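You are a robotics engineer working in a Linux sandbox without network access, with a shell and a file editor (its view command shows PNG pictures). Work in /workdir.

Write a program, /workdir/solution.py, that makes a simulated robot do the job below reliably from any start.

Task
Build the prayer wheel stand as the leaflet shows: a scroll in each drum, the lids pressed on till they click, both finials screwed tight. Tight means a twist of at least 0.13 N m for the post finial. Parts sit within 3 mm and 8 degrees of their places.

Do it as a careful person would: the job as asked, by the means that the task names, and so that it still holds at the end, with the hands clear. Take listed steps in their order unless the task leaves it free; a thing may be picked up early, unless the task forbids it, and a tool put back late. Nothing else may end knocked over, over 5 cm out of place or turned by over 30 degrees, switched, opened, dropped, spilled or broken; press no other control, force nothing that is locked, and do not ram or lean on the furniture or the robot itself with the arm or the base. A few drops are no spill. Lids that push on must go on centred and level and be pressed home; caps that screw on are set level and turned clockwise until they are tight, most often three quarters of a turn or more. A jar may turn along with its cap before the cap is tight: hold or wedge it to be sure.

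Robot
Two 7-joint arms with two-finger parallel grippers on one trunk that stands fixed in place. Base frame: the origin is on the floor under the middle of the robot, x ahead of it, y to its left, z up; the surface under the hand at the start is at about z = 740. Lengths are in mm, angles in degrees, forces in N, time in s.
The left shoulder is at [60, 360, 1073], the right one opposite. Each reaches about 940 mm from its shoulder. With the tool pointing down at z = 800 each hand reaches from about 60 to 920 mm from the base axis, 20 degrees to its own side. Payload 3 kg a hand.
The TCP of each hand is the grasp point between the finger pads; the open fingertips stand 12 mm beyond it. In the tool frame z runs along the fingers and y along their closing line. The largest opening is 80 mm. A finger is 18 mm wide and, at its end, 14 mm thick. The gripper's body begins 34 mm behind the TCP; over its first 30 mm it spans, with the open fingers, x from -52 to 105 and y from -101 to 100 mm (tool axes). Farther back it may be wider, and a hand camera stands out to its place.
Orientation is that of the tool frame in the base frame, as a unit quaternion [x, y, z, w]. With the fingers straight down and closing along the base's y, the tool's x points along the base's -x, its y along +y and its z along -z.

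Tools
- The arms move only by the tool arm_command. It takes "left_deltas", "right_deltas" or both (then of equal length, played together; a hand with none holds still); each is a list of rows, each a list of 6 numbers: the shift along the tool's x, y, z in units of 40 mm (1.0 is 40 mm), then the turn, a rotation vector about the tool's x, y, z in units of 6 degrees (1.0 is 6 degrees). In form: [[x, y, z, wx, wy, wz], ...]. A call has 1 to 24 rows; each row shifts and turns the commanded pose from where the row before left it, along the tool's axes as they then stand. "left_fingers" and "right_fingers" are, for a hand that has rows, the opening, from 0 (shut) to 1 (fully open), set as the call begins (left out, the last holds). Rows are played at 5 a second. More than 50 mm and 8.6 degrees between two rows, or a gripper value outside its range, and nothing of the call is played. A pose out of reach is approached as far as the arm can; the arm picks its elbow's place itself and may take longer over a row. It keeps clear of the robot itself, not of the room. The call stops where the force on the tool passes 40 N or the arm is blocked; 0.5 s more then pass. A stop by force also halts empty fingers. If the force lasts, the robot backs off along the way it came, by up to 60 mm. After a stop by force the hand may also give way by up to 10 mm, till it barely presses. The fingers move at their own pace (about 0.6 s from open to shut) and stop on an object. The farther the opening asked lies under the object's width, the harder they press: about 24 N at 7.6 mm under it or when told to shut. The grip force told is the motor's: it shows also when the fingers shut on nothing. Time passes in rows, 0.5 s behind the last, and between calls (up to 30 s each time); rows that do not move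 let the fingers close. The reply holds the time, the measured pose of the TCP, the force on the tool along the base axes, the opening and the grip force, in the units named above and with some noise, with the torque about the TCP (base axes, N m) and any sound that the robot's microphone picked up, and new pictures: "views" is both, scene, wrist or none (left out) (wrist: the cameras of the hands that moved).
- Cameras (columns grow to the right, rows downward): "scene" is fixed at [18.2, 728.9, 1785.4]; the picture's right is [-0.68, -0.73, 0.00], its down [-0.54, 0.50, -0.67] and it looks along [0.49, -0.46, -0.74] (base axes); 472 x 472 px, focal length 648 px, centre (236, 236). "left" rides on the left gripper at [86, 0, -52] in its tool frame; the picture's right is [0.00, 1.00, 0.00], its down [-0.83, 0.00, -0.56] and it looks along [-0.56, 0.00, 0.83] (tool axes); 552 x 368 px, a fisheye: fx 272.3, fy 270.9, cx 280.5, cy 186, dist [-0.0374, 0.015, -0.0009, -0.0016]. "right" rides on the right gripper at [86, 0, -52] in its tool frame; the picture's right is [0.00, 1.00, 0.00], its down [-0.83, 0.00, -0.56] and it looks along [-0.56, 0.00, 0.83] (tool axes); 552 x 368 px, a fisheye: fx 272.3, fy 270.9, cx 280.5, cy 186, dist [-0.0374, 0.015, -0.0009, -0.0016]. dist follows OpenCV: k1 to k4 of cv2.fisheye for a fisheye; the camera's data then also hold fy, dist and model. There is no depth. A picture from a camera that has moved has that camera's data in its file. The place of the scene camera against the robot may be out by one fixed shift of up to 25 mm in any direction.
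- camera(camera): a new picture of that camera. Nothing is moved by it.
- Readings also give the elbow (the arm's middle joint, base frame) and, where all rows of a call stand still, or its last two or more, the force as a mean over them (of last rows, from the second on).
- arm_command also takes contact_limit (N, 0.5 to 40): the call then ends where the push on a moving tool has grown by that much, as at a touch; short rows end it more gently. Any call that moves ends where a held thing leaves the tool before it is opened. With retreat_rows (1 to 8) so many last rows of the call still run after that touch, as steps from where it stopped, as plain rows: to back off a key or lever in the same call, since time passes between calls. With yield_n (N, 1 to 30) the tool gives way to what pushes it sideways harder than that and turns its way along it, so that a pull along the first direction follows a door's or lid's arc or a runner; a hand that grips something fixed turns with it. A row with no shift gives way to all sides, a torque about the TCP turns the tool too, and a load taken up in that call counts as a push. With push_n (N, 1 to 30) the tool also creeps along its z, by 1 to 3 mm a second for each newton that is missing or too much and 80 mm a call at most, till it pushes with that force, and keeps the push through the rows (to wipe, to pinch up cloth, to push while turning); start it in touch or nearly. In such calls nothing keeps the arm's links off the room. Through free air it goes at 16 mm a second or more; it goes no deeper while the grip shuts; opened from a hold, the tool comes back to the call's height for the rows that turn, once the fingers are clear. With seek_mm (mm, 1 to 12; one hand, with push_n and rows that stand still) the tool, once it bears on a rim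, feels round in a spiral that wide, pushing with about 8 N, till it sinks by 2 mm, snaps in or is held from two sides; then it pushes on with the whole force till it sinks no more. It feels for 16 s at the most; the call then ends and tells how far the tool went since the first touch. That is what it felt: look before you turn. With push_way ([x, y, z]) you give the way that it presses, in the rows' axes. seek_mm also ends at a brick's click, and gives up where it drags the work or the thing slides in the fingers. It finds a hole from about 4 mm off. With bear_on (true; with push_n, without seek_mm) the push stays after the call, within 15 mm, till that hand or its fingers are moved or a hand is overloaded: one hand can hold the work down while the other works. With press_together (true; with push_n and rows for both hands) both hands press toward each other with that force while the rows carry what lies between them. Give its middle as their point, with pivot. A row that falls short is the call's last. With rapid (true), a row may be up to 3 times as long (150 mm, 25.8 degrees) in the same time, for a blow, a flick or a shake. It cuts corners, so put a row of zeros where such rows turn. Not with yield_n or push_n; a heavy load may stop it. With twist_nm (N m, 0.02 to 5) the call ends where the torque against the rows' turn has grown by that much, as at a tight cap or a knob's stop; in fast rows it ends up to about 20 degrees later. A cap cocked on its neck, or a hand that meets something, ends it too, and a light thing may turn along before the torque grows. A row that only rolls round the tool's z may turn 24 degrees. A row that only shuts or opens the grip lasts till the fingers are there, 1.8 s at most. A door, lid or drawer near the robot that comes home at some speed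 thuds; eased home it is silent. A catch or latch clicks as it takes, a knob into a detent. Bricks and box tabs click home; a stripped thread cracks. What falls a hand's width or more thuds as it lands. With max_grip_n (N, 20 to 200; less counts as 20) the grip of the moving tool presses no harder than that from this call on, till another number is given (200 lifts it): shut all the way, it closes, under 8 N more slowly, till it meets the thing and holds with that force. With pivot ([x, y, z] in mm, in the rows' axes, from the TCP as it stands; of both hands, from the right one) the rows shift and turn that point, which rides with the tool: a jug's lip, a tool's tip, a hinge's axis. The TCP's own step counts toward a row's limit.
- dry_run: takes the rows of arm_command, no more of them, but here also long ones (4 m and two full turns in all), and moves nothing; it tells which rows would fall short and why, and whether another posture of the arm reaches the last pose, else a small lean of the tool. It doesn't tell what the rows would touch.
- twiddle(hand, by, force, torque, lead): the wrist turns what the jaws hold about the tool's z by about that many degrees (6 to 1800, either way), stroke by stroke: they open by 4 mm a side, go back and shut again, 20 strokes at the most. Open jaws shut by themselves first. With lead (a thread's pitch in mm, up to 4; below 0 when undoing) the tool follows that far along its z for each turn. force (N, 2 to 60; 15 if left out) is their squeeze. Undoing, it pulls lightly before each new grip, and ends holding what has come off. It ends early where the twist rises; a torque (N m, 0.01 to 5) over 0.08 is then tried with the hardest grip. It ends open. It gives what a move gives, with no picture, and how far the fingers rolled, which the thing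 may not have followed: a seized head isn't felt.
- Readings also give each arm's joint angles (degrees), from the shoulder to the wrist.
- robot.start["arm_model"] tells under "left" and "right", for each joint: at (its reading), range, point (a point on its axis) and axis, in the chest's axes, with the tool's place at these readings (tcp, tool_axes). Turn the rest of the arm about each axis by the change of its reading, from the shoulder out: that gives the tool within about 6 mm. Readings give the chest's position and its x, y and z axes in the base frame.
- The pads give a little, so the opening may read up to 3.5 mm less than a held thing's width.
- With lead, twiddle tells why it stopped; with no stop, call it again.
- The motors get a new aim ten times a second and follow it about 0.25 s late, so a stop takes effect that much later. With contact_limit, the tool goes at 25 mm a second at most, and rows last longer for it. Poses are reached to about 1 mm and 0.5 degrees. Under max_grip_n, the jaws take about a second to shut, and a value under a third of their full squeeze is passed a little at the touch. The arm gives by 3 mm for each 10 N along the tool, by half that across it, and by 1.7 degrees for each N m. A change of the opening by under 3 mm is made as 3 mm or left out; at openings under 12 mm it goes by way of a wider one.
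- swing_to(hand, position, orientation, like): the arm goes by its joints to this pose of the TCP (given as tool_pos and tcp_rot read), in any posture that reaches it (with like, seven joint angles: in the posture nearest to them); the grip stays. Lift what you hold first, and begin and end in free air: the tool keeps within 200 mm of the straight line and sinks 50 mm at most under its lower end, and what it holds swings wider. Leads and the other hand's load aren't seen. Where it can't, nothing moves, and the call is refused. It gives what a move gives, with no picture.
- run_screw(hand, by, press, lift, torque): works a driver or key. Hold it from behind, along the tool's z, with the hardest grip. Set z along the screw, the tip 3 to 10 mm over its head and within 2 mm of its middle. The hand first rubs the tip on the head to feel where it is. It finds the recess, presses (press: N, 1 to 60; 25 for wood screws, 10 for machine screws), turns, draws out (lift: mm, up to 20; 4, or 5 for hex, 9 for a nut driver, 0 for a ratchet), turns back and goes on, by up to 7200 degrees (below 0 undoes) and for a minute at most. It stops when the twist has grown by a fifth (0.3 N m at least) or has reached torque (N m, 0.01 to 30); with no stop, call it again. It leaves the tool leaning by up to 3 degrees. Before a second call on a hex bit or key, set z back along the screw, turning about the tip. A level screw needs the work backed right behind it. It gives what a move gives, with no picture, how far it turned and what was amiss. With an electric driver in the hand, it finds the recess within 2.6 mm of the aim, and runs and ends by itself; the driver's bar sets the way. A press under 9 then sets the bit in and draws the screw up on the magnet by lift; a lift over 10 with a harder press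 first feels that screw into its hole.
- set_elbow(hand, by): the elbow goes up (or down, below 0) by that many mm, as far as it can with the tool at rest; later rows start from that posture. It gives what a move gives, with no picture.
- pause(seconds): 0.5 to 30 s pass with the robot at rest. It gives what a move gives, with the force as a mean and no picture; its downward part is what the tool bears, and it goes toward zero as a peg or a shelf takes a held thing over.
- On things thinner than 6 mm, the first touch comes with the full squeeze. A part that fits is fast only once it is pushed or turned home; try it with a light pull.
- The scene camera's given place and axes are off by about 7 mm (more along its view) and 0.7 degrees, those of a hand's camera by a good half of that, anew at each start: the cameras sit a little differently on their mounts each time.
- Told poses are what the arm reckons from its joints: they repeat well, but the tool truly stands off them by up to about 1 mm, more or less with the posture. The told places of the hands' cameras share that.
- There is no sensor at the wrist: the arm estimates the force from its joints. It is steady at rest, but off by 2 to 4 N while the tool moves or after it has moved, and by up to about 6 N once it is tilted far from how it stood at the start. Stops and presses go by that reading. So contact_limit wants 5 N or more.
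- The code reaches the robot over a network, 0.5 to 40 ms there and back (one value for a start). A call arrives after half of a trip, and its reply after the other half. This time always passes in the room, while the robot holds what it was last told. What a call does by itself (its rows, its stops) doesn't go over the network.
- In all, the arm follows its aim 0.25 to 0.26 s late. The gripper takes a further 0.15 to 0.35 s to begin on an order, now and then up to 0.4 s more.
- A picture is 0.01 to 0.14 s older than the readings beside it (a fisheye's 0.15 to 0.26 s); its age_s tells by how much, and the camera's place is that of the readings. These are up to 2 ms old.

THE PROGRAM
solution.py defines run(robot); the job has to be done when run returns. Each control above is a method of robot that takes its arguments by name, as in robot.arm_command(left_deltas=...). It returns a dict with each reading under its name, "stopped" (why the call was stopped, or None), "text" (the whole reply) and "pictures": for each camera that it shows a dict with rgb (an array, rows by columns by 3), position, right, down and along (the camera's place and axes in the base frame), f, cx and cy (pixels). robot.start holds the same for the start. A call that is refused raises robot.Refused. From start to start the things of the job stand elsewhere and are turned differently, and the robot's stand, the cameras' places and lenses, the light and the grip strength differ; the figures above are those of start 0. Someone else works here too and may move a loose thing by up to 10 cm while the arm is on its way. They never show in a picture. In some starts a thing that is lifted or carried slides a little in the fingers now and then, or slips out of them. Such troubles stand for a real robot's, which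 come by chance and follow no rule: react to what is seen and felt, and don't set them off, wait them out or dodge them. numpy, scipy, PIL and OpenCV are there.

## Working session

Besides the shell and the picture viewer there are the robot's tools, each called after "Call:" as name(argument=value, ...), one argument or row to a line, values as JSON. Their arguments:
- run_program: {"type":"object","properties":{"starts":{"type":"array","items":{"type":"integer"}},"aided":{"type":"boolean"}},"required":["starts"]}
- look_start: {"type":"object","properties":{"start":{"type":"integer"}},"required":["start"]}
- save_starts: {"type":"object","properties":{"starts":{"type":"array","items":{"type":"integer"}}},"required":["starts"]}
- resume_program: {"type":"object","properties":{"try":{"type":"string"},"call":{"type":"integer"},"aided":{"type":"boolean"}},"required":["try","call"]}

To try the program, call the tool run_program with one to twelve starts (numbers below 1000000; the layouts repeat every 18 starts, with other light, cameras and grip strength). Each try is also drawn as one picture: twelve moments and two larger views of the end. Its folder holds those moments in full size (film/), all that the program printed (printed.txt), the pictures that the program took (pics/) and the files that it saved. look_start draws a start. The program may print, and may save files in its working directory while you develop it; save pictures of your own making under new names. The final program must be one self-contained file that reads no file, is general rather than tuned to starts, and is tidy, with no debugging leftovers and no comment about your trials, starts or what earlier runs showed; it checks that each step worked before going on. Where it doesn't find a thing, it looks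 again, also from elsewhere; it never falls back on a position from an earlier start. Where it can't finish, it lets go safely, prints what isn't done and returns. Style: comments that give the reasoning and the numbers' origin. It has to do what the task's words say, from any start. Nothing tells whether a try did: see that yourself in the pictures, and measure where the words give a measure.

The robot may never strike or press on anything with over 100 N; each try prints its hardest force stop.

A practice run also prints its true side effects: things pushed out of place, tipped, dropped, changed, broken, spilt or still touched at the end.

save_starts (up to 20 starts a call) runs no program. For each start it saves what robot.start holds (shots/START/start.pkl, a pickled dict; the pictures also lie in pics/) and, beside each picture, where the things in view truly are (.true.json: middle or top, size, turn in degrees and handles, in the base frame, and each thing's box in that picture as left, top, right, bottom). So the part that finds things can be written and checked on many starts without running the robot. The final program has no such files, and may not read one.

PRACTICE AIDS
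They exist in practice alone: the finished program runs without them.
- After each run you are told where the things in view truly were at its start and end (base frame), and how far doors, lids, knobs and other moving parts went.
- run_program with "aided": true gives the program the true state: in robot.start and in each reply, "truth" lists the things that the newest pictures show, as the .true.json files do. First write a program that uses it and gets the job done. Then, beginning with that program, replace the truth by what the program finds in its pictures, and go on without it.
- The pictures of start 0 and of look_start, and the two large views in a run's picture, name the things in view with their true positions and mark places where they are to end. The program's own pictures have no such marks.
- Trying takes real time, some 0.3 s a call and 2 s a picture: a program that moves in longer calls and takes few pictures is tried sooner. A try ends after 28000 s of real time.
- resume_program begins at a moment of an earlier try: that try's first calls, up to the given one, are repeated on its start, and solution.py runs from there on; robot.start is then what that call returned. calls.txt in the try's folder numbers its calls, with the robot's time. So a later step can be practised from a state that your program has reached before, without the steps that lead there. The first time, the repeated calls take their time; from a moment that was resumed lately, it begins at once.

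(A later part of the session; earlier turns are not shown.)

```bash
cd /workdir && cat src/50_find.py src/60_bench.py
```

```text
# ---------------------------------------------------------------- finding things

class TableMap:
    """Views laid over each other on levels above the table, in cells of 2 mm."""

    def __init__(self, views, table, low, high):
        self.views, self.table = views, table
        self.grid = level_grid(low, high, 2.0, table)
        self.wood, self.seen = self.colour("wood", 0)

    def colour(self, name, height):
        """The share of the views, the sharper ones counting more, that show this colour at each cell."""
        grid, total, weights = self.grid + height * UP, 0.0, 1e-6
        for view in self.views:
            pixels, coarseness = view.project(grid), view.coarseness(grid)
            weight = read(view.clear, pixels) * np.maximum(3.5 - coarseness, 0) ** 2 / coarseness
            total, weights = total + weight * read(view.colours[name], pixels), weights + weight
        return np.float32(total / weights), weights > 0.05

    def gaps(self, blocks):
        """Each cell's distance from the nearest of the blocks."""
        cells = (self.grid * [1, 1, 0]).reshape(-1, 3)
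        return reduce(np.minimum, (gaps(cells, np.array([one]))[:, 0] for one in blocks),
                      np.full(len(cells), 999.0)).reshape(self.wood.shape)

    def match(self, image, half, radius, margin, yaws):
        """For each cell: how well a footprint there is filled and bordered, and at which yaw."""
        span = 2 * int(np.hypot(*half) + radius + margin + 8) // 2 * 2
        cells = level_grid((-span // 2, -span // 2), (span // 2 + 1, span // 2 + 1), 2.0, 0.0)
        scores = []
        for yaw in yaws:
            gap = gaps(cells.reshape(-1, 3), block((0, 0), 0, radius, half, yaw)[None]).reshape(cells.shape[:2])
            inside, border = gap == 0, (gap > margin) & (gap < margin + 6)
            scores.append(cv2.filter2D(image, -1, inside / inside.sum() - border / border.sum()))
        return np.max(scores, axis=0), np.asarray(yaws)[np.argmax(scores, axis=0)]

    def peaks(self, scores, yaws, least, apart):
        """Yields the poses of the peaks, the best first."""
        scores = scores.copy()
        while scores.max() > least:
            cell = np.unravel_index(scores.argmax(), scores.shape)
            yield make_pose(self.grid[cell], yaws[cell])
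            scores[np.linalg.norm(self.grid - self.grid[cell], axis=2) < apart] = 0

    def views_of(self, point, count=4):
        shown = [view for view in self.views if read(view.clear, view.project(point[None, None]))[0, 0] > 0]
        return sorted(shown, key=lambda view: view.coarseness(point))[:count]

    def stand(self, model):
        """The base is lacquered, but once parts hide that, it only shows as a gap in the wood."""
        image = (self.colour("lacquer", BASE_TOP)[0] + self.seen - self.colour("wood", BASE_TOP)[0]) / 2
        scores, yaws = self.match(image, (148, 43), 0, 4, range(-180, 0, 5))
        fits = [fit(self.views_of(pose[:3], 6), model, pose, ways(pose, 12, 12, 0, 4))
                for pose in islice(self.peaks(scores, yaws, 0.3, 150), 6)]
        pose, share = max(fits, key=lambda result: result[1], default=(None, 0))
        if share < 0.5:  # a base taken one axle off shows just under half of its edges
            return None
        # The leaflet draws the gold stripe in front, which tells the left end from the right.
        gold = self.colour("gold", BASE_TOP)[0]
        sides = [gold[self.gaps([block(pose[:3] + side * heading(pose[3] - 90), 0, 0, (135, 6), pose[3])]) == 0]
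                 for side in (36, -36)]
        return pose + [0, 0, 0, 180 * (sides[1].sum() > sides[0].sum()), 0, 0]

    def leaflet(self):
        """The leaflet as a stair of blocks. It is 437 mm wide and leans back by 28 degrees."""
        paper = np.maximum(self.colour("white", 0)[0], self.colour("lacquer", 0)[0])
        scores, yaws = self.match(np.where(self.seen, paper / 2 + (1 - self.wood) / 2, 0.5),
                                  (40, 218), 0, 3, range(-24, 25, 3))
        scores *= np.pad(blur(self.wood, 10), ((40, 0), (0, 0)))[:-40] > 0.4  # it has table before it, unlike the floor
        for pose in self.peaks(scores, yaws, 0.3, 999):
            return [block(pose[:3] + (depth - 35) * heading(pose[3]), self.table + (depth + 10) / np.tan(np.radians(28)),
                          0, (5, 222), pose[3]) for depth in range(0, 150, 10)]
        return []

    def parts(self, kinds, blocks):
        """Up to one part for each of these kinds, outside the blocks; the best fits win."""
        found = []
        on_table = blur(self.wood, 20) > 0.25
        for sort in (BEAM,), DRUMS, (SCROLL,), (LID,), (FINIAL,), (RING,):  # large ones hide small ghosts
            wanted, kind = [kind for kind in kinds if kind in sort], sort[0]
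            if not wanted:
                continue
            (length, width, _), (colour, height, margin) = kind.size, kind.face
            footprint = ((length, width), 0, margin, range(-180, 0, 4)) if kind.long else ((0, 0), width - 1, margin, [0])
            scores, yaws = self.match(self.colour(colour, height)[0], *footprint)
            scores *= on_table & (self.gaps(blocks + [part.block for part in found]) > 0.7 * width)
            spots = islice(self.peaks(scores, yaws, 0.4, length + width), len(wanted) + 3)
            fits = [identify(self.views_of(spot[:3]), kind, spot) for spot in spots]
            for part in sorted(filter(None, fits), key=lambda part: -part.share):
                part.kind = drum_colour(self.views, part) if sort is DRUMS else kind
                if part.kind in wanted and all(np.linalg.norm(part.middle - other.middle) > width for other in found):
                    wanted.remove(part.kind)
                    found.append(part)
        return found

    def room(self, blocks):
        """Each cell's distance from where the table ends or something unknown stands."""
        bare = (blur(self.wood, 3) > 0.35) | (self.gaps(blocks) < 30)
        return 2 * cv2.distanceTransform(np.pad(np.uint8(bare), 1), cv2.DIST_L2, 5)[1:-1, 1:-1]


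def ways(pose, along, across, up, yaw=0.0, lean=0.0):
    """The steps that a fit may take from a pose; those of size 0 are left out."""
    steps = np.diag([along, across, up, yaw, lean, 0.0])
    steps[:, :3] = steps[:, :3] @ turn("z", pose[3]).T
    return steps[steps.any(axis=1)]


def fit(views, model, pose, steps, screens=()):
    return refine(views, model, search(views, model, pose, steps, screens)[0], steps, screens)


def resting(kind, middle, yaw, lean, table):
    pose = make_pose(at_height(middle, table + kind.foot_height(lean)), yaw, lean)
    pose[:2] -= axes_of(pose)[:2, 2] * 0.35 * kind.size[2]
    return pose


def identify(views, kind, spot):
    """The part that a blob of colour at this spot is. A finial shows the same blob however it lies."""
    poses = [spot]
    if kind is FINIAL:
        poses += [resting(kind, spot[:3], yaw, lean, spot[2]) for lean in kind.rests for yaw in range(0, 360, 30)]
        poses = [max((search(views[:3], kind.model, pose, ways(pose, 6, 6, 0, 18 * (pose[4] > 0)))
                      for pose in poses), key=lambda result: result[1])[0]]
    return measure(views, Part(kind, poses[0]), 6)


def measure(views, part, span, screens=(), rise=0):
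    """The part fitted anew within that span and rise of its pose, or None if the views don't show it there."""
    turning = 4 if part.kind.long else 2 * span if part.lying else 0
    pose, share = fit(views, part.kind.model, part.pose, ways(part.pose, span, span, rise, turning), screens)
    part = Part(part.kind, pose, share)
    # True parts show two thirds of their edges or more; shadows and clutter seldom show over half.
    return part if share > 0.52 and covered(views, part) > 0.45 else None


def covered(views, part):
    """The share of the part's face, or of its body if it lies, that has the colour it should have."""
    (length, width, _), (colour, height, _) = part.kind.size, part.kind.face
    angles = np.linspace(0, 2 * np.pi, 24)
    points = np.c_[0.7 * length * np.cos(angles), 0.7 * width * np.sin(angles), np.full(24, height)]
    points = (part.pose[:3] + points @ axes_of(part.pose).T)[None]
    shown = right = 1e-6
    for view in views:
        pixels = view.project(points)
        clear = read(view.clear, pixels)
        shown, right = shown + clear.sum(), right + (clear * read(view.colours[colour], pixels)).sum()
    return right / shown


def drum_colour(views, drum):
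    """Votes on the band round the drum's middle, where that faces a camera."""
    votes, axes = np.zeros(3), axes_of(drum.pose)
    normals = np.array([heading(angle) for angle in range(0, 360, 10) for _ in range(3)]) @ axes.T
    points = drum.pose[:3] + 26 * normals + np.resize([19, 25, 31], len(normals))[:, None] * axes[:, 2]
    for view in views:
        rays, pixels = view.origin - points, view.project(points[None])
        red, yellow, light = read(view.tone, pixels)[0].T
        facing = (rays * normals).sum(1) > 0.3 * np.linalg.norm(rays, axis=1)
        usable = facing & (read(view.clear, pixels)[0] > 0.99) & (view.coarseness(points) < 3) & (light < -0.4)
        votes += [(usable & band).sum() for band in
                  ((yellow < -0.2) & (red < 0.15), (yellow > 0.1) & (red > 0.4), (yellow > 0.15) & (red < -0.08))]
    return DRUMS[votes.argmax()] if votes.max() > 4 else None


# ---------------------------------------------------------------- planning

LEANS = (0, -10, 10, -20, 20, -30, 30, -40, -50)  # beyond these the camera or the gripper's plug meets the table


@dataclass
class Grip:
    """A hand's hold on a part: the part's pose counted from the hand's, in the hand's axes."""
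    hand: Hand
    kind: Kind
    hold: np.ndarray
    opening: float

    def part_at(self, pose):
        return Part(self.kind, np.r_[pose[:3] + axes_of(pose) @ self.hold[:3], pose[3:] + self.hold[3:]])

    def pose_for(self, goal):
        pose = goal - np.r_[0, 0, 0, self.hold[3:]]
        pose[:3] -= axes_of(pose) @ self.hold[:3]
        return pose

    @property
    def firm(self):
        """The pads give by up to 3.5 mm."""
        return self.hand.opening > self.kind.width - 5


def solids(parts):
    return [solid for part in parts for solid in placed(part.kind.model, part.pose)]


def tip_depth(lean):
    """How far the fingers' lowest corner lies under the TCP."""
    return 12 * np.cos(np.radians(lean)) + 9.5 * abs(np.sin(np.radians(lean)))


def yaws_for(hand, point, yaw, step):
    """The yaws, in such steps from this one, that lie near the wrist's range; the easiest first."""
    easy = bearing(point - hand.shoulder) - 40 * hand.side
    return sorted(easy + wrap(yaw - easy + np.arange(0, 360, step)), key=lambda yaw: abs(yaw - easy))


@dataclass
class Pick:
    """A way to take a part. Along counts from the beam's middle; askew, a lying part is pinched anyhow."""
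    part: Part
    hand: Hand
    yaw: float
    lean: float = 0.0
    along: float = 0.0
    askew: bool = False

    @property
    def pose(self):
        """The pads' middle, 3 mm beyond the TCP, comes over the part's axis."""
        kind = self.part.kind
        yaw = self.yaw + wrap(self.part.pose[3] - self.yaw, 180) * (kind.long or self.part.lying and not self.askew)
        pose = make_pose(self.part.point((0.47 if self.askew else 0.39) * kind.size[2]) + self.along * heading(yaw),
                         yaw, self.lean)
        pose[:3] -= 3 * tool_axes(pose)[:, 2]
        floor = self.part.pose[2] - kind.foot_height(self.part.pose[4])
        tips = max(1.5, kind.width - 33) if self.part.lying else kind.tips  # the gripper's body passes over it
        return at_height(pose, floor + tips + tip_depth(self.lean))

    @property
    def opening(self):
        kind = self.part.kind
        return min((np.hypot(kind.width / 2, kind.size[2]) if self.askew else kind.width) + 14, 80)

    def grip(self, pose):
        """The pads turn the part their way and centre it, so its pose is written with the hand's yaw."""
        part = self.part
        lean = part.pose[4] * (-1) ** round((pose[3] - part.pose[3]) / 180)
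        offset = (part.pose - pose)[:3] @ axes_of(pose) * [1, 0, 1]
        return Grip(self.hand, part.kind, np.r_[offset, 0, lean - pose[4], -pose[5]], self.opening)


class Bench:
    """What is known to be on the table, and the plans that follow from it."""

    def __init__(self, hands):
        self.hands, self.table, self.done = hands, 740.0, 0
        self.stand = self.map = self.room = None
        self.leaflet, self.loose = [], []

    def seat(self, kind, at):
        return Part(kind, shifted(self.stand, at * heading(self.stand[3]) + kind.seat * UP))

    @property
    def mounted(self):
        return [self.seat(*step) for step in STEPS[:self.done]]

    @property
    def missing(self):
        kinds = [kind for kind, _ in STEPS[self.done:]]
        for part in self.loose:
            kinds.remove(part.kind)
        return kinds

    @property
    def model(self):
        """The stand as far as it is built."""
        return STAND + [(shape, offset + [at, 0, kind.seat]) for kind, at in STEPS[:self.done] for shape, offset in kind.model]

    def blocks(self, without=None):
        if self.stand is None:
            return [block((600, 0), self.table + 50, 2000)]
        foot, yaw = self.stand[:3], self.stand[3]
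        pins = [block(foot + at * heading(yaw), foot[2] + height, radius) for places, height, radius in
                ((AXLES, AXLE_TIP, 2.5), (POSTS, POST_TOP, 11), (POSTS, STUD_TIP, 2.7)) for at in places]
        parts = [part.block for part in self.mounted + self.loose if part is not without]
        return [block(foot, foot[2] + BASE_TOP, 0, (150, 45), yaw)] + pins + parts + self.leaflet

    def screens(self, without=None):
        """The solids that may hide a part."""
        return placed(self.model, self.stand) + solids(part for part in self.loose if part is not without)

    def gap(self, hand, pose, opening, blocks):
        """The room that the hand has in this pose; little reach to spare counts as little room."""
        spare = 3 - strain(hand, pose) / 2
        return spare if spare < 0 else min(spare, clearance(hand, pose, opening, np.array(blocks), self.table))

    def mounting_yaw(self, hand, seat):
        """The gripper's wide body has to lie across the base, or it would meet the posts."""
        pose = Pick(seat, hand, 0).pose
        return next((yaw for yaw in yaws_for(hand, pose[:3], seat.pose[3], 180)
                     if strain(hand, make_pose(pose[:3], yaw)) <= 0), None)

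    def picks(self, part, hands, leans, least):
        """Yields free ways to take the part, the plainest first."""
        blocks = self.blocks(part)
        for askew, lean, hand in product((False, True)[:1 + part.lying], leans, hands):
            any_yaw = askew or not (part.lying or part.kind.long)
            along = 136 * -np.sign(lean) if part.kind.long else 0  # a hand leans outwards, or it would meet the beam
            best, widest = None, least
            for yaw in yaws_for(hand, part.middle, part.pose[3], 5 if any_yaw else 180):
                pick = Pick(part, hand, yaw, lean, along, askew)
                gap = self.gap(hand, pick.pose, pick.opening, blocks)
                if gap >= least and not any_yaw:
                    yield pick
                elif gap >= widest:
                    best, widest = pick, gap
                    if gap > 12:
                        break
            if best:
                yield best

    def spots(self, part):
        """Places on the table, far from other things and from its edge, yet near the part and the stand."""
        grid, room = self.map.grid[::5, ::5].reshape(-1, 3), self.room[::5, ::5].ravel()
        free = gaps(grid, np.array(self.blocks(part))).min(1) - part.kind.size[1]
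        way = np.linalg.norm(grid - part.middle, axis=1) + np.linalg.norm(grid - self.stand[:3], axis=1)
        usable = (free > 20) & (room > 50)
        merits = (np.minimum(free, 80) + np.minimum(room, 130) - 0.15 * way)[usable]
        grid = grid[usable]
        while len(grid):
            spot = grid[merits.argmax()]
            yield spot
            apart = np.linalg.norm(grid - spot, axis=1) > 35
            grid, merits = grid[apart], merits[apart]

    def landings(self, grip, part, lean, spots):
        """Ways to set a held part down with the hand at this lean: the hand's pose, and the part as it will rest."""
        hand, kind, blocks = grip.hand, grip.kind, self.blocks(part)
        tilt = lean + grip.hold[4]
        for spot in spots:
            for yaw in yaws_for(hand, spot, self.stand[3], 30):
                goal = make_pose(spot + kind.foot_height(tilt) * UP, yaw, tilt)
                pose = grip.pose_for(goal)
                pose[2] = max(pose[2], self.table + 1 + tip_depth(lean))
                rest = Part(kind, goal if abs(tilt) > 45 else make_pose(spot, yaw))
                if self.gap(hand, pose, grip.opening, blocks) >= 8 and self.fits(rest, blocks):
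                    yield pose, rest
                    if not (rest.lying or kind.long):
                        break

    def fits(self, part, blocks):
        cells = np.round((part.hull - self.map.grid[0, 0])[:, :2] / 2).astype(int)
        cells = np.clip(cells, 0, np.array(self.room.shape) - 1)
        return self.room[tuple(cells.T)].min() > 20 and gaps(part.hull, np.array(blocks)).min() > 12

    def plan(self, part, relays, least):
        """The next pick, and where to set the part down, if it can be mounted after so many set-downs.

        A part is set down to pass it to the other hand, to get it out of a corner, or to stand it up."""
        if relays == 0:
            seat = self.seat(*STEPS[self.done])
            hands = [hand for hand in self.hands if not part.lying and self.mounting_yaw(hand, seat) is not None]
            return next(((pick, None) for pick in self.picks(part, hands, [0], least)), None)
        righting = part.lying and relays == 1
        spots = list(islice(self.spots(part), 60))
        for pick in self.picks(part, self.hands, (30, -50, 20, -40) if righting else LEANS, least):
            grip = pick.grip(pick.pose)
            # The wrist can't turn a lying part quite upright, but from 32 degrees it falls onto its foot.
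            lean = np.clip(-grip.hold[4], min(LEANS), max(LEANS)) if righting else pick.lean
            if righting and (pick.askew or abs(lean + grip.hold[4]) > 33):
                continue
            for pose, rest in self.landings(grip, part, lean, spots):
                if self.later(part, rest).plan(rest, relays - 1, 10):
                    return pick, pose
        return None

    def later(self, part, rest):
        """The bench when the part's turn has come, with the part resting so."""
        bench = copy(self)
        bench.done = [kind for kind, _ in STEPS].index(part.kind, self.done)
        kinds = [kind for kind, _ in STEPS[bench.done:]]
        bench.loose = [rest] + [other for other in self.loose if other is not part and other.kind in kinds]
        return bench

    def next_move(self):
        """The pick and set-down that the present step needs next; no set-down means mounting."""
        kind = STEPS[self.done][0]
        parts, others = ([part for part in self.loose if (part.kind is kind) == own] for own in (True, False))
        # The stand grows as it is built, so what it would wall in is taken out beforehand.
        trapped = [part for part in others if not any(self.later(part, part).picks(part, self.hands, LEANS, 6))]
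        near = [other for other in others if any(np.linalg.norm(other.middle - part.middle) < 130 for part in parts)]
        for group, first, least in ((trapped, 1, 3), (parts, 0, 3), (near, 1, 3), (parts, 0, 0)):
            for relays, part in product(range(first, 3), group):
                if move := self.plan(part, relays, least):
                    return move
        raise Trouble(f"no {kind.name} can be taken")

    def route(self, hand, goal, opening, grip):
        """Up, across and down, as low as is safe: a part that slips out should not fall far.

        The fingers may open or shut on the way, so nothing may pass between them either."""
        blocks = np.array(self.blocks() + [block((600, 0), self.table + 50, 2000)])  # parts may have been moved
        for height in range(800, 1021, 10):
            start, end = (at_height(pose, max(pose[2], height)) for pose in (hand.aim, goal))
            count = int(np.linalg.norm((end - start)[:3]) / 20 + np.abs(end - start)[3:].sum() / 6) + 2
            if all(clearance(hand, pose, (0, opening / 2, opening), blocks, self.table) > 10
                   and not (grip and gaps(grip.part_at(pose).hull, blocks).min() < 10)
                   for pose in np.linspace(start, end, count)):
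                return [start, end, goal]
        raise Trouble(f"the {hand.name} hand has no free way")
```

```bash
cd /workdir && cat src/70_job.py src/90_main.py; cat dev/wrap.py build.sh
```

```text
# ---------------------------------------------------------------- the job

# Where the hands look from, as (x, y, z, yaw, lean). These views cover what the arms can reach, differ
# in height and slant as the calibration needs, and keep over the posts and before the leaflet.
SURVEY = {"right": [(590, -130, 990, 0, 0), (700, -100, 960, 90, 0), (700, -330, 930, 90, 0), (620, -330, 900, 45, -30),
                    (600, -200, 970, 0, 0), (600, -380, 950, 0, 0), (600, -280, 890, 0, 25), (620, -200, 930, -75, 0),
                    (600, -280, 890, 0, -30)],
          "left": [(590, 130, 990, 0, 0), (700, 300, 960, -90, 0), (720, 540, 930, -90, 0), (640, 560, 900, -45, -30),
                   (600, 400, 970, 0, 0), (600, 600, 950, 0, 0), (600, 480, 890, 0, 25), (620, 420, 930, 75, 0),
                   (600, 480, 890, 0, -30)]}
WORKSPACE = (340, -560), (1060, 840)


class Job:
    def __init__(self, robot):
        self.robot = robot
        self.hands = [Hand(robot, name) for name in ("left", "right")]
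        self.bench = Bench(self.hands)
        self.grip, self.first_view, self.surveys = None, None, 0

    # Moving

    def go(self, hand, goal, opening=None):
        """Each leg is a call of its own, so that no corner is cut."""
        route = self.bench.route(hand, goal, max(hand.opening, opening or 0), self.grip)
        for pose, step, fingers in zip(route, (25, 40, 20), (None, opening, None)):
            if np.abs(pose - hand.aim).max() > 1 or fingers:
                hand.move(pose, step=step, opening=fingers)
            if self.grip and self.grip.hand is hand and not self.grip.firm:
                raise Trouble(f"the {self.grip.kind.name} has slipped out")

    def park(self, hand):
        goal = make_pose((420, 620 * hand.side, 1020), 0)
        if np.abs(hand.aim - goal).max() > 10:
            self.go(hand, goal)

    def travel(self, hand, goal, opening=None):
        """The arms work one at a time; the other waits at its side."""
        self.park(self.hands[hand is self.hands[0]])
        self.go(hand, goal, opening)

    # Looking

    def view_from(self, hand, pose):
        """A picture from this pose, or from as much nearer to the shoulder as reach and clearance ask."""
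        poses = (shifted(pose, share * (hand.shoulder - pose[:3])) for share in np.arange(0, 0.6, 0.02))
        blocks = self.bench.blocks()
        self.travel(hand, next((pose for pose in poses if self.bench.gap(hand, pose, 80, blocks) > 12), hand.aim), 80)
        return hand.look()

    def survey(self):
        """Finds everything anew. Each survey looks from other places than the one before."""
        bench, views, tables = self.bench, [], []
        shift = min(self.surveys, 1) * 45 * heading(137.5 * self.surveys)
        self.surveys += 1
        for hand in reversed(self.hands):
            own = [self.view_from(hand, shifted(make_pose(spot[:3], *spot[3:]), shift)) for spot in SURVEY[hand.name]]
            if bench.stand is None:
                hand.mount, table = calibrate(own)
                tables.append(table)
            views += own
        bench.table = np.mean(tables or bench.table)
        bench.map = TableMap(views, bench.table, *WORKSPACE)
        stand = bench.map.stand(bench.model)
        if stand is None:
            raise Trouble("the base is not seen")
        bench.stand, bench.leaflet, bench.loose = stand, bench.leaflet or bench.map.leaflet(), []
        bench.loose = bench.map.parts(bench.missing, bench.blocks())
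        bench.room = bench.map.room([one for one in bench.blocks() if one[5] < 200])

    def search(self, hand, point):
        """Looks round a place for parts that are not where they were, and all over the table if need be."""
        bench, easy = self.bench, yaws_for(hand, point, 0, 1)[0]
        yaws = sorted(easy + np.array([-110, 0, 110]), reverse=hand.aim[3] > easy)
        views = [self.view_from(hand, make_pose(at_height(point, bench.table + 140), yaw)) for yaw in yaws]
        bench.loose += TableMap(views, bench.table, point - 180, point + 180).parts(bench.missing, bench.blocks())
        if bench.missing:
            self.survey()

    def locate_stand(self, views, *placed_parts):
        """The base is loose and slides at 3 N, so it is measured anew whenever it matters.

        Past a held part only one end of it may show, which tells its place but hardly its turn."""
        bench, grip = self.bench, self.grip
        held = [grip.part_at(shifted(view.pose, side * axes_of(view.pose)[:, 1]))  # widened, to keep its edges out
                for view in views for side in (-2.5, 2.5) if grip]
        screens = solids([*bench.mounted, *bench.loose, *placed_parts, *held])
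        near, far = (fit(views, STAND, bench.stand, ways(bench.stand, span, span, 0, turning), screens)
                     for span, turning in ((3, 0.2 if grip else 1.5), (20, 7)))
        pose, share = far if far[1] > near[1] + 0.12 else near
        if share < 0.42:  # it shows half of its edges or more; chance gives about a third
            raise Trouble("the base is not where it was")
        bench.stand = pose

    def watch_grip(self, view):
        """A part may slide down or swing between the pads; one picture tells that, but not much finer."""
        grip = self.grip
        part = grip.part_at(view.pose)
        swing = grip.part_at(view.pose + [0, 0, 0, 0, 3, 0]).pose - part.pose
        pose, share = fit([view], grip.kind.model, part.pose, np.vstack([ways(part.pose, 0, 0.5, 12), swing]))
        change = pose - part.pose
        if share > 0.45 and (abs(change[2]) > 1.5 or abs(change[4]) > (0.5 if grip.kind.long else 5)):
            grip.hold += np.r_[change[:3] @ axes_of(view.pose), change[3:]]

    def seated(self, hand, kind, at):
        """Whether the part is seen in its place: from the front, where the whole stand shows, or from above."""
        bench, seat = self.bench, self.bench.seat(kind, at)
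        height = bench.table + max(STUD_TIP, kind.seat + kind.size[2]) + 30
        for point, yaw in (((seat.pose + bench.stand)[:3] / 2, wrap(bench.stand[3] + 90, 180)),
                           (seat.pose[:3], bench.mounting_yaw(hand, seat))):
            view = self.view_from(hand, make_pose(at_height(point, height), yaw))
            self.locate_stand([view], seat)
            seat = bench.seat(kind, at)
            part = measure([view], seat, 1, bench.screens(), rise=3)
            # A ring's height shows poorly from above, but its drum's will tell.
            if part and (kind is RING or abs(part.pose[2] - seat.pose[2]) < 3):
                return True
        return False

    # Handling

    def take(self, pick):
        """Takes the part; False if it was not there, and the plan has to be made anew."""
        bench, hand, part = self.bench, pick.hand, pick.part
        self.travel(hand, shifted(pick.pose, 50 * UP), pick.opening)
        views = [hand.look()]
        if seen := measure(views, part, 8, bench.screens(part)):
            moved, part.pose = np.abs(seen.pose - part.pose).max() > 2.5, seen.pose
            if moved and bench.gap(hand, pick.pose, pick.opening, bench.blocks(part)) < 1.5:
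                return False
            hand.move(shifted(pick.pose, 45 * UP))
            hand.lower(pick.pose)
            if hand.pose[2] < pick.pose[2] + 3:
                hand.fingers(0)
        bench.loose.remove(part)
        grip = pick.grip(hand.pose)
        if not (seen and grip.firm and hand.opening < pick.opening - 2):
            hand.fingers(pick.opening)
            self.search(hand, part.middle)
            return False
        self.grip, self.first_view = grip, views[0]
        return True

    def gauge_grip(self):
        """How the part sits in the hand, while the table still gives its height."""
        grip = self.grip
        view, pose = grip.hand.look(), grip.part_at(grip.hand.pose).pose
        pose = refine([self.first_view, view], grip.kind.model, pose, ways(pose, 2, 1, 0.7, grip.kind.long))[0]
        pose = refine([view], grip.kind.model, pose, ways(pose, 1, 1, 0, grip.kind.long))[0]
        grip.hold = np.r_[(pose - view.pose)[:3] @ axes_of(view.pose), (pose - view.pose)[3:]]

    def let_go(self):
        grip, self.grip = self.grip, None
        grip.hand.fingers(grip.opening - 4)

    def set_down(self, pose):
        grip, table = self.grip, self.bench.table
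        self.travel(grip.hand, shifted(pose, 25 * UP))
        grip.hand.lower(pose)
        part = grip.part_at(grip.hand.pose)
        lean = part.pose[4] * part.lying
        self.let_go()
        self.bench.loose.append(Part(grip.kind, make_pose(at_height(part.pose[:3], table + grip.kind.foot_height(lean)),
                                                          part.pose[3], lean)))

    def fetch(self):
        """Ends with the next part held from straight above, by a hand that reaches its place."""
        for _ in range(16):
            pick, landing = self.bench.next_move()
            if self.take(pick):
                if landing is None:
                    return self.gauge_grip()
                self.set_down(landing)
        raise Trouble("it does not get into the hand")

    def thread(self, at):
        """Lowers the held part over its pin, as far as its seat or the gripper allows."""
        bench, grip = self.bench, self.grip
        hand, kind = grip.hand, grip.kind
        yaw = bench.mounting_yaw(hand, bench.seat(kind, at))

        def over(height):
            seat = bench.seat(kind, at).pose
            return grip.pose_for(make_pose(seat[:3] + (height - kind.seat) * UP, yaw + wrap(seat[3] - yaw, 180)))

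        def level():
            return grip.part_at(hand.pose).pose[2] - bench.stand[2]

        for _ in range(3):
            # From straight above the pins hide each other, and the beam hides the base.
            aside = -60 * heading(bench.stand[3] + 90) - 80 * kind.long * heading(yaw)
            self.travel(hand, shifted(over(kind.pin + 30), aside))
            views = [hand.look()]
            self.watch_grip(views[0])
            self.locate_stand(views)
            self.travel(hand, over(kind.pin + 26))
            hand.lower(over(kind.pin + 6))
            views.append(hand.look())
            self.watch_grip(views[1])
            self.locate_stand(views)
            hand.move(over(kind.pin + 4))
            blocks = bench.blocks()
            lowest = next(height for height in np.arange(kind.seat, kind.pin + 4)
                          if clearance(hand, over(height), grip.opening, np.array(blocks), bench.table) > 0.5)
            hand.lower(over(lowest - 1))
            home = lowest + (7.5 if kind is FINIAL else 3.5)  # a finial stays up on its thread, by 6 mm
            if level() > max(home, kind.pin - 4):
                hand.push(6, seek_mm=4)
                hand.lower(at_height(hand.aim, min(hand.aim[2], over(lowest - 1)[2])))
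            if not grip.firm:
                break
            if level() < home:
                return
        raise Trouble(f"the {kind.name} does not go over its pin")

    def press_lid(self, hand):
        """Lids take up to about 25 N. One that was home already bears the last push without a sound."""
        for force in (12, 18, 24, 30, 35):
            if hand.push(force):
                return

    def screw_finial(self, hand):
        """The thread has a pitch of 1 mm and takes six turns. The wrist's reading runs about 0.04 N m
        ahead of the twist that stays in the thread, so the last stroke asks for well over 0.13."""
        for torque, strokes in ((0.17, (1080,) * 4), (0.22, (40,))):
            for by in strokes:
                hand.follow(self.robot.twiddle(hand=hand.name, by=by, force=20, torque=torque, lead=1.0))
                if hand.reply["stopped"]:
                    break
            if torque < 0.2 and "twist" not in (hand.reply["stopped"] or ""):
                raise Trouble("the finial does not get tight")

    def grip_in_place(self, hand, kind, at):
        seat = self.bench.seat(kind, at)
        pick = Pick(seat, hand, self.bench.mounting_yaw(hand, seat))
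        self.travel(hand, shifted(pick.pose, 50 * UP), pick.opening)
        hand.lower(pick.pose)
        hand.fingers(0)
        self.grip = pick.grip(pick.pose)
        if not self.grip.firm:
            raise Trouble(f"the {kind.name} is not between the fingers")

    def put_away(self):
        """Sets down what is held, on a free spot of the table."""
        if grip := self.grip:
            if grip.firm:
                part = grip.part_at(grip.hand.pose)
                for pose, _ in self.bench.landings(grip, part, grip.hand.aim[4], self.bench.spots(part)):
                    return self.set_down(pose)
            self.let_go()

    def do_step(self, kind, at, again):
        bench = self.bench
        if again or bench.stand is None:
            self.put_away()
            self.survey()
        hand = next((hand for hand in self.hands if bench.mounting_yaw(hand, bench.seat(kind, at)) is not None), None)
        if hand is None:
            raise Trouble("the base is out of reach")
        if again and kind in bench.missing and self.seated(hand, kind, at):
            if kind not in (LID, FINIAL):
                return
            self.grip_in_place(hand, kind, at)
        else:
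            self.fetch()
            self.thread(at)
        hand = self.grip.hand
        if kind is LID:
            self.press_lid(hand)
        if kind is FINIAL:
            self.screw_finial(hand)
        self.let_go()
        if not self.seated(hand, kind, at):
            raise Trouble(f"the {kind.name} is not seen in its place")

    def build(self):
        bench, failures = self.bench, 0
        while bench.done < len(STEPS) and failures < 5:
            kind, at = STEPS[bench.done]
            try:
                self.do_step(kind, at, failures > 0)
            except (Trouble, self.robot.Refused) as trouble:
                failures += 1
                print(f"Trouble with the {kind.name}: {trouble}.")
            else:
                bench.done, failures = bench.done + 1, 0
                print(f"Mounted the {kind.name}.")

    def finish(self):
        for action in (self.put_away, *(partial(self.park, hand) for hand in self.hands),
                       *(partial(self.go, hand, hand.home) for hand in self.hands)):
            try:
                action()
            except (Trouble, self.robot.Refused) as trouble:
                print(f"While clearing the hands: {trouble}.")
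        rest = [kind.name for kind, _ in STEPS[self.bench.done:]]
        print("Not mounted: " + ", ".join(rest) + "." if rest else "The stand is built.")


def run(robot):
    job = Job(robot)
    try:
        job.build()
    finally:
        job.finish()


# ======== dev wrapper
import pickle,time,traceback
np.set_printoptions(suppress=True,linewidth=200,precision=1)
LOG=[]; CALLS=[0]; TAG=['']
KIND={'shell bearing ring':RING,'blue prayer drum':DRUMS[0],'red prayer drum':DRUMS[1],'green prayer drum':DRUMS[2],'mantra scroll':SCROLL,'drum lid':LID,'top beam':BEAM,'post finial':FINIAL}
def F(a,n=1): return '['+' '.join(f'{x:.{n}f}' for x in a)+']'
_print=print; TR=[]
def T(*a): TR.append(' '.join(map(str,a)))
def P(*a): T(f'#{CALLS[0]:<4d}',*a)
def print(*a):
    P('>>',*a)
    if not a[0].startswith('Mounted'): _print(f'#{CALLS[0]}',a[0][:150])
class Proxy:
    def __init__(s,r): s.r=r; s.start=r.start; s.Refused=r.Refused
    def __getattr__(s,n):
        f=getattr(s.r,n)
        def g(**k):
            CALLS[0]+=1; r=f(**k); h='left' if 'left_deltas' in k or k.get('hand')=='left' else 'right'
            if r['stopped'] or r.get('heard') or 'push_n' in k or n=='twiddle':
                P('   ',n,{a:b for a,b in k.items() if 'deltas' not in a},F(r[h+'_tool_pos']),'F',F(r[h+'_force']),'op',r[h+'_opening'],{a:str(b)[:110] for a,b in r.items() if b and not a.startswith(('left','right','chest')) and a not in('pictures','text','truth','time') and 'stopped in' not in a})
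            return r
        return g
_look=Hand.look
def look(s):
    v=_look(s); p=dict(v.picture); p['rgb']=cv2.imencode('.webp',np.asarray(p['rgb'],np.uint8),[cv2.IMWRITE_WEBP_QUALITY,97])[1]
    v.idx=len(LOG); v.truth=s.reply.get('truth',[]); j=JOB[0]
    LOG.append(dict(call=CALLS[0],tag=TAG[0],hand=s.name,pic=p,pose=v.pose,opening=v.opening,truth=v.truth,mount=s.mount,done=j.bench.done,stand=j.bench.stand,hold=j.grip and j.grip.hold.copy(),kind=j.grip and j.grip.kind.name,loose=[(q.kind.name,q.pose.copy()) for q in j.bench.loose])); return v
Hand.look=look
def terr(view,part):
    c=[np.array(t['centre'])-part.middle for t in getattr(view,'truth',[]) if KIND.get(t['name']) is part.kind]
    return 'true-est '+F(min(c,key=np.linalg.norm)) if c else ''
def traced(name,before=None,after=None):
    f=getattr(Job,name)
    def g(s,*a,**k):
        old=TAG[0]; TAG[0]=name; b=before(s,*a) if before else None
        try: r=f(s,*a,**k)
        finally: TAG[0]=old
        if after: after(s,r,b,*a)
        return r
    setattr(Job,name,g)
traced('survey',None,lambda s,r,b:P('survey: table',round(s.bench.table,2),'stand',F(s.bench.stand[:4]),'leaf',F(s.bench.leaflet[0][:4]) if s.bench.leaflet else None,'missing',[k.name for k in s.bench.missing],'mounts',[F(h.mount,2) for h in s.hands]))
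traced('search',lambda s,h,p:P('SEARCH',F(p)),lambda s,r,b,h,p:P('  near:',[(q.kind.name,F(q.pose,0)) for q in s.bench.loose if np.linalg.norm(q.middle-p)<200],'missing',[k.name for k in s.bench.missing]))
traced('take',lambda s,k:P('take',k.part.kind.name,F(k.part.pose[:5]),k.hand.name,F(k.pose[3:5],0),k.along or '','t',round(k.hand.reply['time'])),lambda s,r,b,k:P('  taken' if r else '  NOT TAKEN','op',k.hand.opening,'miss',F((k.hand.pose-k.pose)[:4]),'j',F(k.hand.joints,0)))
traced('set_down',None,lambda s,r,b,p:P('  set down',F(p),'as',F(s.bench.loose[-1].pose[:5])))
traced('gauge_grip',lambda s:s.grip.hold.copy(),lambda s,r,b:P('  hold',F(s.grip.hold),'change',F(s.grip.hold-b)))
traced('watch_grip',lambda s,v:s.grip.hold.copy(),lambda s,r,b,v:P('  held',terr(v,s.grip.part_at(v.pose)),'SLID '+F(s.grip.hold-b) if np.any(s.grip.hold!=b) else ''))
traced('locate_stand',lambda s,v,*a:s.bench.stand.copy(),lambda s,r,b,v,*a:P('  stand',F(s.bench.stand[:4],2),'change',F((s.bench.stand-b)[:4]),[t['centre'] for t in v[-1].truth if 'base' in t['name']] or ''))
traced('thread',None,lambda s,r,b,at:P('  threaded: off seat',F((s.grip.part_at(s.grip.hand.pose).pose-s.bench.seat(s.grip.kind,at).pose)[:4]),'F',s.grip.hand.reply[s.grip.hand.name+'_force']))
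traced('seated',None,lambda s,r,b,h,k,at:P('  seated' if r else '  NOT SEATED'))
_fit=fit; LAST=[0]
def fit(*a,**k):
    r=_fit(*a,**k); LAST[0]=r
    if TAG[0] in('locate_stand','watch_grip'): T(f'         ({TAG[0]} share {r[1]:.2f} d{F((r[0]-a[2])[:5])} pic {a[0][-1].idx})')
    return r
_measure=measure
def measure(views,part,span,screens=(),rise=0):
    r=_measure(views,part,span,screens,rise)
    if TAG[0] in('take','seated'):
        q=Part(part.kind,LAST[0][0]); P('  measure pic',views[0].idx,'ok' if r else 'NONE',f'share {LAST[0][1]:.2f} cov {covered(views,q):.2f}','d',F((q.pose-part.pose)[:4]),terr(views[0],q))
    return r
_screw=Job.screw_finial
def screw(s,hand):
    _screw(s,hand)
    if MODE=='undo':
        for tq in (0.13,0.15,0.17,0.19,0.21):
            hand.follow(s.robot.twiddle(hand=hand.name,by=-10,force=20,torque=tq))
            if not hand.reply['stopped']: break
        P('UNDO came loose at',tq); _screw(s,hand)
Job.screw_finial=screw
JOB=[None]
def dump():
    j=JOB[0]; pickle.dump(dict(log=LOG,mounts={h.name:h.mount for h in j.hands},table=j.bench.table),open('log2.pkl','wb'))
def run(robot):
    job=JOB[0]=Job(Proxy(robot)); t0=time.time()
    try:
        if MODE=='survey': job.survey()
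        else:
            try: job.build()
            finally: job.finish()
    finally:
        dump(); P('real',round(time.time()-t0),'s; pics',len(LOG)); open('trace.txt','w').write('\n'.join(TR)+'\n')
#!/bin/bash
# ./build.sh            final program;  ./build.sh full|survey   with the dev wrapper
cd /workdir; cat src/*.py > solution.py
if [ -n "$1" ]; then cat dev/wrap.py >> solution.py; echo "MODE='$1'" >> solution.py; fi
python3 -c "exec(open('solution.py').read())" && wc -l solution.py
```

```bash
cd /workdir && cat dev/t18.py dev/lib.py dev/ed.py dev/sum.sh dev/tr.sh dev/show.py; ls shots | head -30; cat shots/7/pics/*scene*.true.json | head -c 3000
```

```text
exec(open('/workdir/dev/lib.py').read())
BN=pickle.load(open('/workdir/dev/benches.pkl','rb'))
def bench_of(s,tilt=90):
    st,lf,loose,room=BN[s]; B=Bench([FakeHand('left'),FakeHand('right')]); B.table=740.3; B.stand,B.leaflet,B.room=st,lf,room
    B.loose=[Part(ALLK[n],p.copy()) for n,p in loose]
    for p in B.loose:
        if p.kind is FINIAL: p.pose[4]=tilt; p.pose[2]=740.3+FINIAL.foot_height(tilt)
    B.map=TableMap.__new__(TableMap); B.map.grid=level_grid(*WORKSPACE,2.,740.3)
    return B
def draw(B,pose=None,op=40):
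    im=np.uint8(np.clip(B.room*1.0,0,120))[...,None].repeat(3,2).copy(); g=B.map.grid.reshape(-1,3)*[1,1,0]
    for b in B.blocks(): im[(gaps(g,b[None])[:,0]==0).reshape(im.shape[:2])]=(255,min(255,int(b[7]-740)*2),0)
    for p in B.loose:
        if p.lying: q=(p.point(36)[:2]-WORKSPACE[0])/2; cv2.circle(im,(int(q[1]),int(q[0])),2,(0,255,255),-1)
    return im[::-1,::-1]
def simulate(B):
    out=[];tmax=0;t0=time.time()
    for i,(kind,at) in enumerate(STEPS):
        B.done=i; txt=kind.name[:3]+':'
        for n in range(9):
            t=time.time()
            try: pick,pose=B.next_move()
            except Trouble: txt+='FAIL'+str([p.pose[:2].round() for p in B.loose if p.kind is kind]); B.loose.remove([p for p in B.loose if p.kind is kind][0]); break
            tmax=max(tmax,time.time()-t)
            h=pick.hand; g=B.gap(h,pick.pose,pick.opening,B.blocks(pick.part)); k=pick.part.kind; grip=pick.grip(pick.pose)
            txt+=('' if k is kind else '{'+k.name[:3]+'}')+h.name[0].upper()+(f'{pick.lean:+.0f}' if pick.lean else '')+(f'~{abs(wrap(pick.yaw-pick.part.pose[3],180)):.0f}' if pick.askew else '')+(f'[{g:.0f}]' if g<6 else '')
            B.route(h,at_height(pick.pose,pick.pose[2]+50),pick.opening,None); h.aim=pick.pose
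            B.loose.remove(pick.part)
            if pose is None:
                seat=B.seat(kind,at); goal=grip.pose_for(make_pose(at_height(seat.pose,740+kind.pin+26)[:3],B.mounting_yaw(h,seat))); B.route(h,goal,kind.width,grip); h.aim=goal
                break
            B.route(h,at_height(pose,pose[2]+25),k.width,grip); h.aim=pose
            p=grip.part_at(pose); txt+=f'>({p.pose[0]:.0f},{p.pose[1]:.0f})'
            B.loose.append(Part(k,np.r_[p.pose[:2],740.3+k.foot_height(p.pose[4]),p.pose[3:]] if p.lying else make_pose((*p.pose[:2],740.3),p.pose[3])))
        else: txt+='LOOP'; B.loose.remove([p for p in B.loose if p.kind is kind][0])
        out.append(txt)
    return out,tmax,time.time()-t0
if __name__=='__main__':
    for s in eval(sys.argv[1]):
        B=bench_of(s,int(sys.argv[2]))
        o,t,tt=simulate(B); print(s,f'{t:.1f}s/{tt:.0f}s',' '.join(x for x in o if x[4:] not in('L','R')))
import glob,pickle,sys,time,os
exec(''.join(open(f).read() for f in sorted(glob.glob('/workdir/src/[0-8]*.py'))))
np.set_printoptions(suppress=True,linewidth=160,precision=2)
SETS={int(d.split('start')[1]):d for d in glob.glob('/workdir/runs/00[89]_start*')}
MOUNTS=pickle.load(open('/workdir/dev/mounts.pkl','rb')) if os.path.exists('/workdir/dev/mounts.pkl') else {}
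KIND={'shell bearing ring':RING,'blue prayer drum':DRUMS[0],'red prayer drum':DRUMS[1],'green prayer drum':DRUMS[2],'mantra scroll':SCROLL,'drum lid':LID,'top beam':BEAM,'post finial':FINIAL}
def toview(l,mount):
    tag,h,pic,r=l
    A=Rotation.from_quat(r[h+'_tcp_rot']).as_matrix()
    y,p,ro=Rotation.from_matrix(A@FINGERS_DOWN).as_euler('ZYX',degrees=True)
    v=View(pic,mount,make_pose(r[h+'_tool_pos'],y,-p,ro),r[h+'_opening']); v.tag=tag; v.hand=h; v.truth=r.get('truth',[]); return v
def load(s,start=None):
    L=pickle.load(open((SETS[s] if isinstance(s,int) else '/workdir/runs/'+s)+'/log.pkl','rb'))
    start=s if isinstance(s,int) else int(s.split('start')[1])
    T={}
    for l in L:
        for t in l[3].get('truth',[]): T[(t['name'],tuple(t['centre']))]=t
    return [toview(l,MOUNTS.get((start,l[1]),np.zeros(7))) for l in L],list(T.values())
def sheet(ims,nc,name='dev/m.png'):
    ims=[np.clip(i,0,255).astype(np.uint8) for i in ims]
    ims=[np.dstack([i]*3) if i.ndim==2 else i for i in ims]
    while len(ims)%nc: ims.append(ims[0]*0)
    cv2.imwrite('/workdir/'+name,np.vstack([np.hstack(ims[i:i+nc]) for i in range(0,len(ims),nc)])[...,::-1])
def overlay(v,model,pose,size=70,scale=5,screens=(),centre=None,draw=True):
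    pts,n=visible_edges(v,model,pose,screens); px=v.project(pts)
    c=centre if centre is not None else ((px.max(0)+px.min(0))/2 if len(px) else v.centre)
    if size is None: size=max(20,(px.max(0)-px.min(0)).max()*0.62); scale=180/size
    N=int(round(2*size*scale)); M=np.array([[scale,0,N/2-c[0]*scale],[0,scale,N/2-c[1]*scale]])
    im=np.clip(cv2.warpAffine(v.rgb,M,(N,N),flags=cv2.INTER_CUBIC),0,255).astype(np.uint8)
    if draw:
        for p in px: cv2.circle(im,tuple(np.int32((M@[*p,1])*16)),18,(0,255,255),-1,cv2.LINE_AA,4)
    return im
O=np.zeros(3)
class Lazy:
    def __init__(s,D): s.D=D; s.log=D['log']
    def __len__(s): return len(s.log)
    def __getitem__(s,i):
        if isinstance(i,slice): return [s[k] for k in range(len(s))[i]]
        l=s.log[i]; p=dict(l['pic']); p['rgb']=cv2.imdecode(p['rgb'],1); v=View(p,s.D['mounts'][l['hand']],l['pose'],l['opening'])
        v.tag,v.hand,v.truth,v.log,v.idx=l['tag'],l['hand'],l['truth'],l,i; return v
    def tagged(s,*tags): return (s[i] for i,l in enumerate(s.log) if l['tag'] in tags)
def load2(d):
    D=pickle.load(open('/workdir/runs/'+d+'/log2.pkl','rb')); return Lazy(D),D
class FakeHand(Hand):
    def __init__(s,n):
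        s.name=n; s.side=1 if n=='left' else -1; s.shoulder=np.array([60.,360.*s.side,1073.]); s.aim=make_pose((420,620*s.side,1020),0)
ALLK={k.name:k for k,_ in STEPS}
def bench_at(l,table=740.3):
    B=Bench([FakeHand('left'),FakeHand('right')]); B.table=table; B.stand=l['stand']; B.done=l['done']; B.loose=[Part(ALLK[n],p) for n,p in l['loose']]; return B
def sub(f,a,b):
    s=open(f).read(); assert s.count(a)==1,(f,a,s.count(a)); open(f,'w').write(s.replace(a,b))
def between(f,a,b,new):
    s=open(f).read(); assert s.count(a)==1,(f,a,s.count(a)); i=s.index(a); j=s.index(b,i) if b else len(s); open(f,'w').write(s[:i]+new+s[j:])
#!/bin/bash
# notable events of runs
for r in "$@"; do echo "== $r"; grep "seek\|SEARCH\|SLID\|NOT\|Trouble\|left the tool\|UNDO\|real\|NONE\|limit at" $r/trace.txt | sed "s/'stopped': 'stopped in //; s/the commanded pose.*//; s/  */ /g" | cut -c1-170; done
#!/bin/bash
# dev/tr.sh 022_start0 from to
awk -v a=$2 -v b=$3 '/^#/{n=substr($1,2)+0} n>=a&&n<=b' /workdir/runs/$1/trace.txt | sed -e "s/'stopped': 'stopped in row/'row/; s/the force on the tool changed by as much as was asked.*/touch/; s/  */ /g" | cut -c1-${4:-200}
exec(open('/workdir/dev/lib.py').read())
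# show.py run i j k ... : pictures with the believed stand, held part and loose parts drawn in
def drawn(v,scale=1.45):
    im=np.clip(cv2.resize(v.rgb,None,fx=scale,fy=scale,interpolation=cv2.INTER_CUBIC),0,255).astype(np.uint8); l=v.log
    if l['stand'] is not None and DRAW:
        B=bench_at(l); held=[]
        if l['hold'] is not None: held=[Grip(None,ALLK[l['kind']] if 'kind' in l else STEPS[B.done][0],l['hold'],0).part_at(v.pose)]
        for m,p,sc,c in [(STAND,B.stand,solids(B.mounted+B.loose+held),(0,255,255))]+[(q.kind.model,q.pose,(),(0,255,0)) for q in held+B.loose]:
            pts,_=visible_edges(v,m,p,sc)
            for x in (v.project(pts) if len(pts) else []): cv2.circle(im,tuple(np.int32(((x+.5)*scale-.5)*16)),13,c,-1,cv2.LINE_AA,4)
    cv2.putText(im,f"{l['call']} {l['tag']}",(5,20),0,0.6,(255,255,255),2); return im
DRAW=not os.environ.get('NODRAW')
if __name__=='__main__':
    ims=[]
    for a in sys.argv[1:]:
        if 'start' in a: V,D=load2(a)
        else: ims.append(drawn(V[int(a)],1.45 if len(sys.argv)<8 else 1))
    sheet(ims,2 if len(sys.argv)<8 else 3)
0
1
10
11
12
13
14
15
16
17
2
3
4
5
6
7
8
9
{"time_s": 0.0, "things": [{"name": "shell bearing ring", "centre": [568.0, 145.0, 744.0], "size": [22.0, 21.0, 9.0], "yaw": 24.0, "tilt": 0, "foot_top_z": [740.0, 749.0], "box": [266, 302, 277, 313]}, {"name": "blue prayer drum", "centre": [852.0, 343.0, 765.0], "size": [53.0, 53.0, 50.0], "yaw": 128.0, "tilt": 0, "foot_top_z": [740.0, 790.0], "box": [71, 293, 105, 332]}, {"name": "mantra scroll", "centre": [706.0, 441.0, 760.0], "size": [40.0, 38.0, 40.0], "yaw": 19.0, "tilt": 0, "foot_top_z": [740.0, 780.0], "box": [100, 372, 129, 407]}, {"name": "shell bearing ring", "centre": [811.0, -200.0, 744.0], "size": [22.0, 21.0, 9.0], "yaw": 91.0, "tilt":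 0, "foot_top_z": [740.0, 749.0], "box": [244, 179, 252, 187]}, {"name": "red prayer drum", "centre": [703.0, 309.0, 765.0], "size": [53.0, 53.0, 50.0], "yaw": -92.0, "tilt": 0, "foot_top_z": [740.0, 790.0], "box": [147, 312, 180, 352]}, {"name": "mantra scroll", "centre": [793.0, 485.0, 760.0], "size": [40.0, 38.0, 40.0], "yaw": -125.0, "tilt": 0, "foot_top_z": [740.0, 780.0], "box": [41, 370, 72, 404]}, {"name": "shell bearing ring", "centre": [863.0, -208.0, 744.0], "size": [22.0, 21.0, 9.0], "yaw": 47.0, "tilt": 0, "foot_top_z": [740.0, 749.0], "box": [228, 172, 236, 179]}, {"name": "green prayer drum", "centre": [583.0, 324.0, 765.0], "size": [53.0, 53.0, 50.0], "yaw": 46.0, "tilt": 0, "foot_top_z": [740.0, 790.0], "box": [200, 344, 232, 388]}, {"name": "mantra scroll", "centre": [839.0, 255.0, 760.0], "size": [40.0, 38.0, 40.0], "yaw": 85.0, "tilt": 0, "foot_top_z": [740.0, 780.0], "box": [113, 273, 136, 301]}, {"name": "top beam", "centre": [643.0, 97.0, 747.0], "size": [294.0, 32.0, 14.0], "yaw": 97.0, "tilt": 0, "foot_top_z": [740.0, 754.0], "box": [212, 230, 281, 335]}, {"name": "drum lid", "centre": [580.0, -217.0, 753.0], "size": [54.0, 54.0, 25.0], "yaw": -155.0, "tilt": 0, "foot_top_z": [740.0, 765.0], "box": [323, 197, 346, 213]}, {"name": "drum lid", "centre": [569.0, -121.0, 753.0], "size": [54.0, 54.0, 25.0], "yaw": 130.0, "tilt": 0, "foot_top_z": [740.0, 765.0], "box": [312, 221, 335, 238]}, {"name": "drum lid", "centre": [744.0, -183.0, 753.0], "size": [54.0, 54.0, 25.0], "yaw": -16.0, "tilt": 0, "foot_top_z": [740.0, 765.0], "box": [257, 185, 279, 200]}, {"name": "post finial", "centre": [851.0, 3.0, 753.0], "size": [26.0, 26.0, 36.0], "yaw": -73.0, "tilt": 90, "foot_top_z": [740.0, 766.0], "box": [183, 214, 196, 227]}, {"name": "post finial", "centre":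 [607.0, -328.0, 753.0], "size": [26.0, 26.0, 36.0], "yaw": -149.0, "tilt": 90, "foot_top_z": [740.0, 766.0], "box": [333, 173, 348, 183]}, {"name": "wheel stand base", "centre": [750.0, 100.0, 805.0], "size": [300.0, 90.0, 130.0], "yaw": -90.0, "tilt": 0, "foot_top_z": [740.0, 870.0], "box": [145, 183, 256, 317]}]}
```

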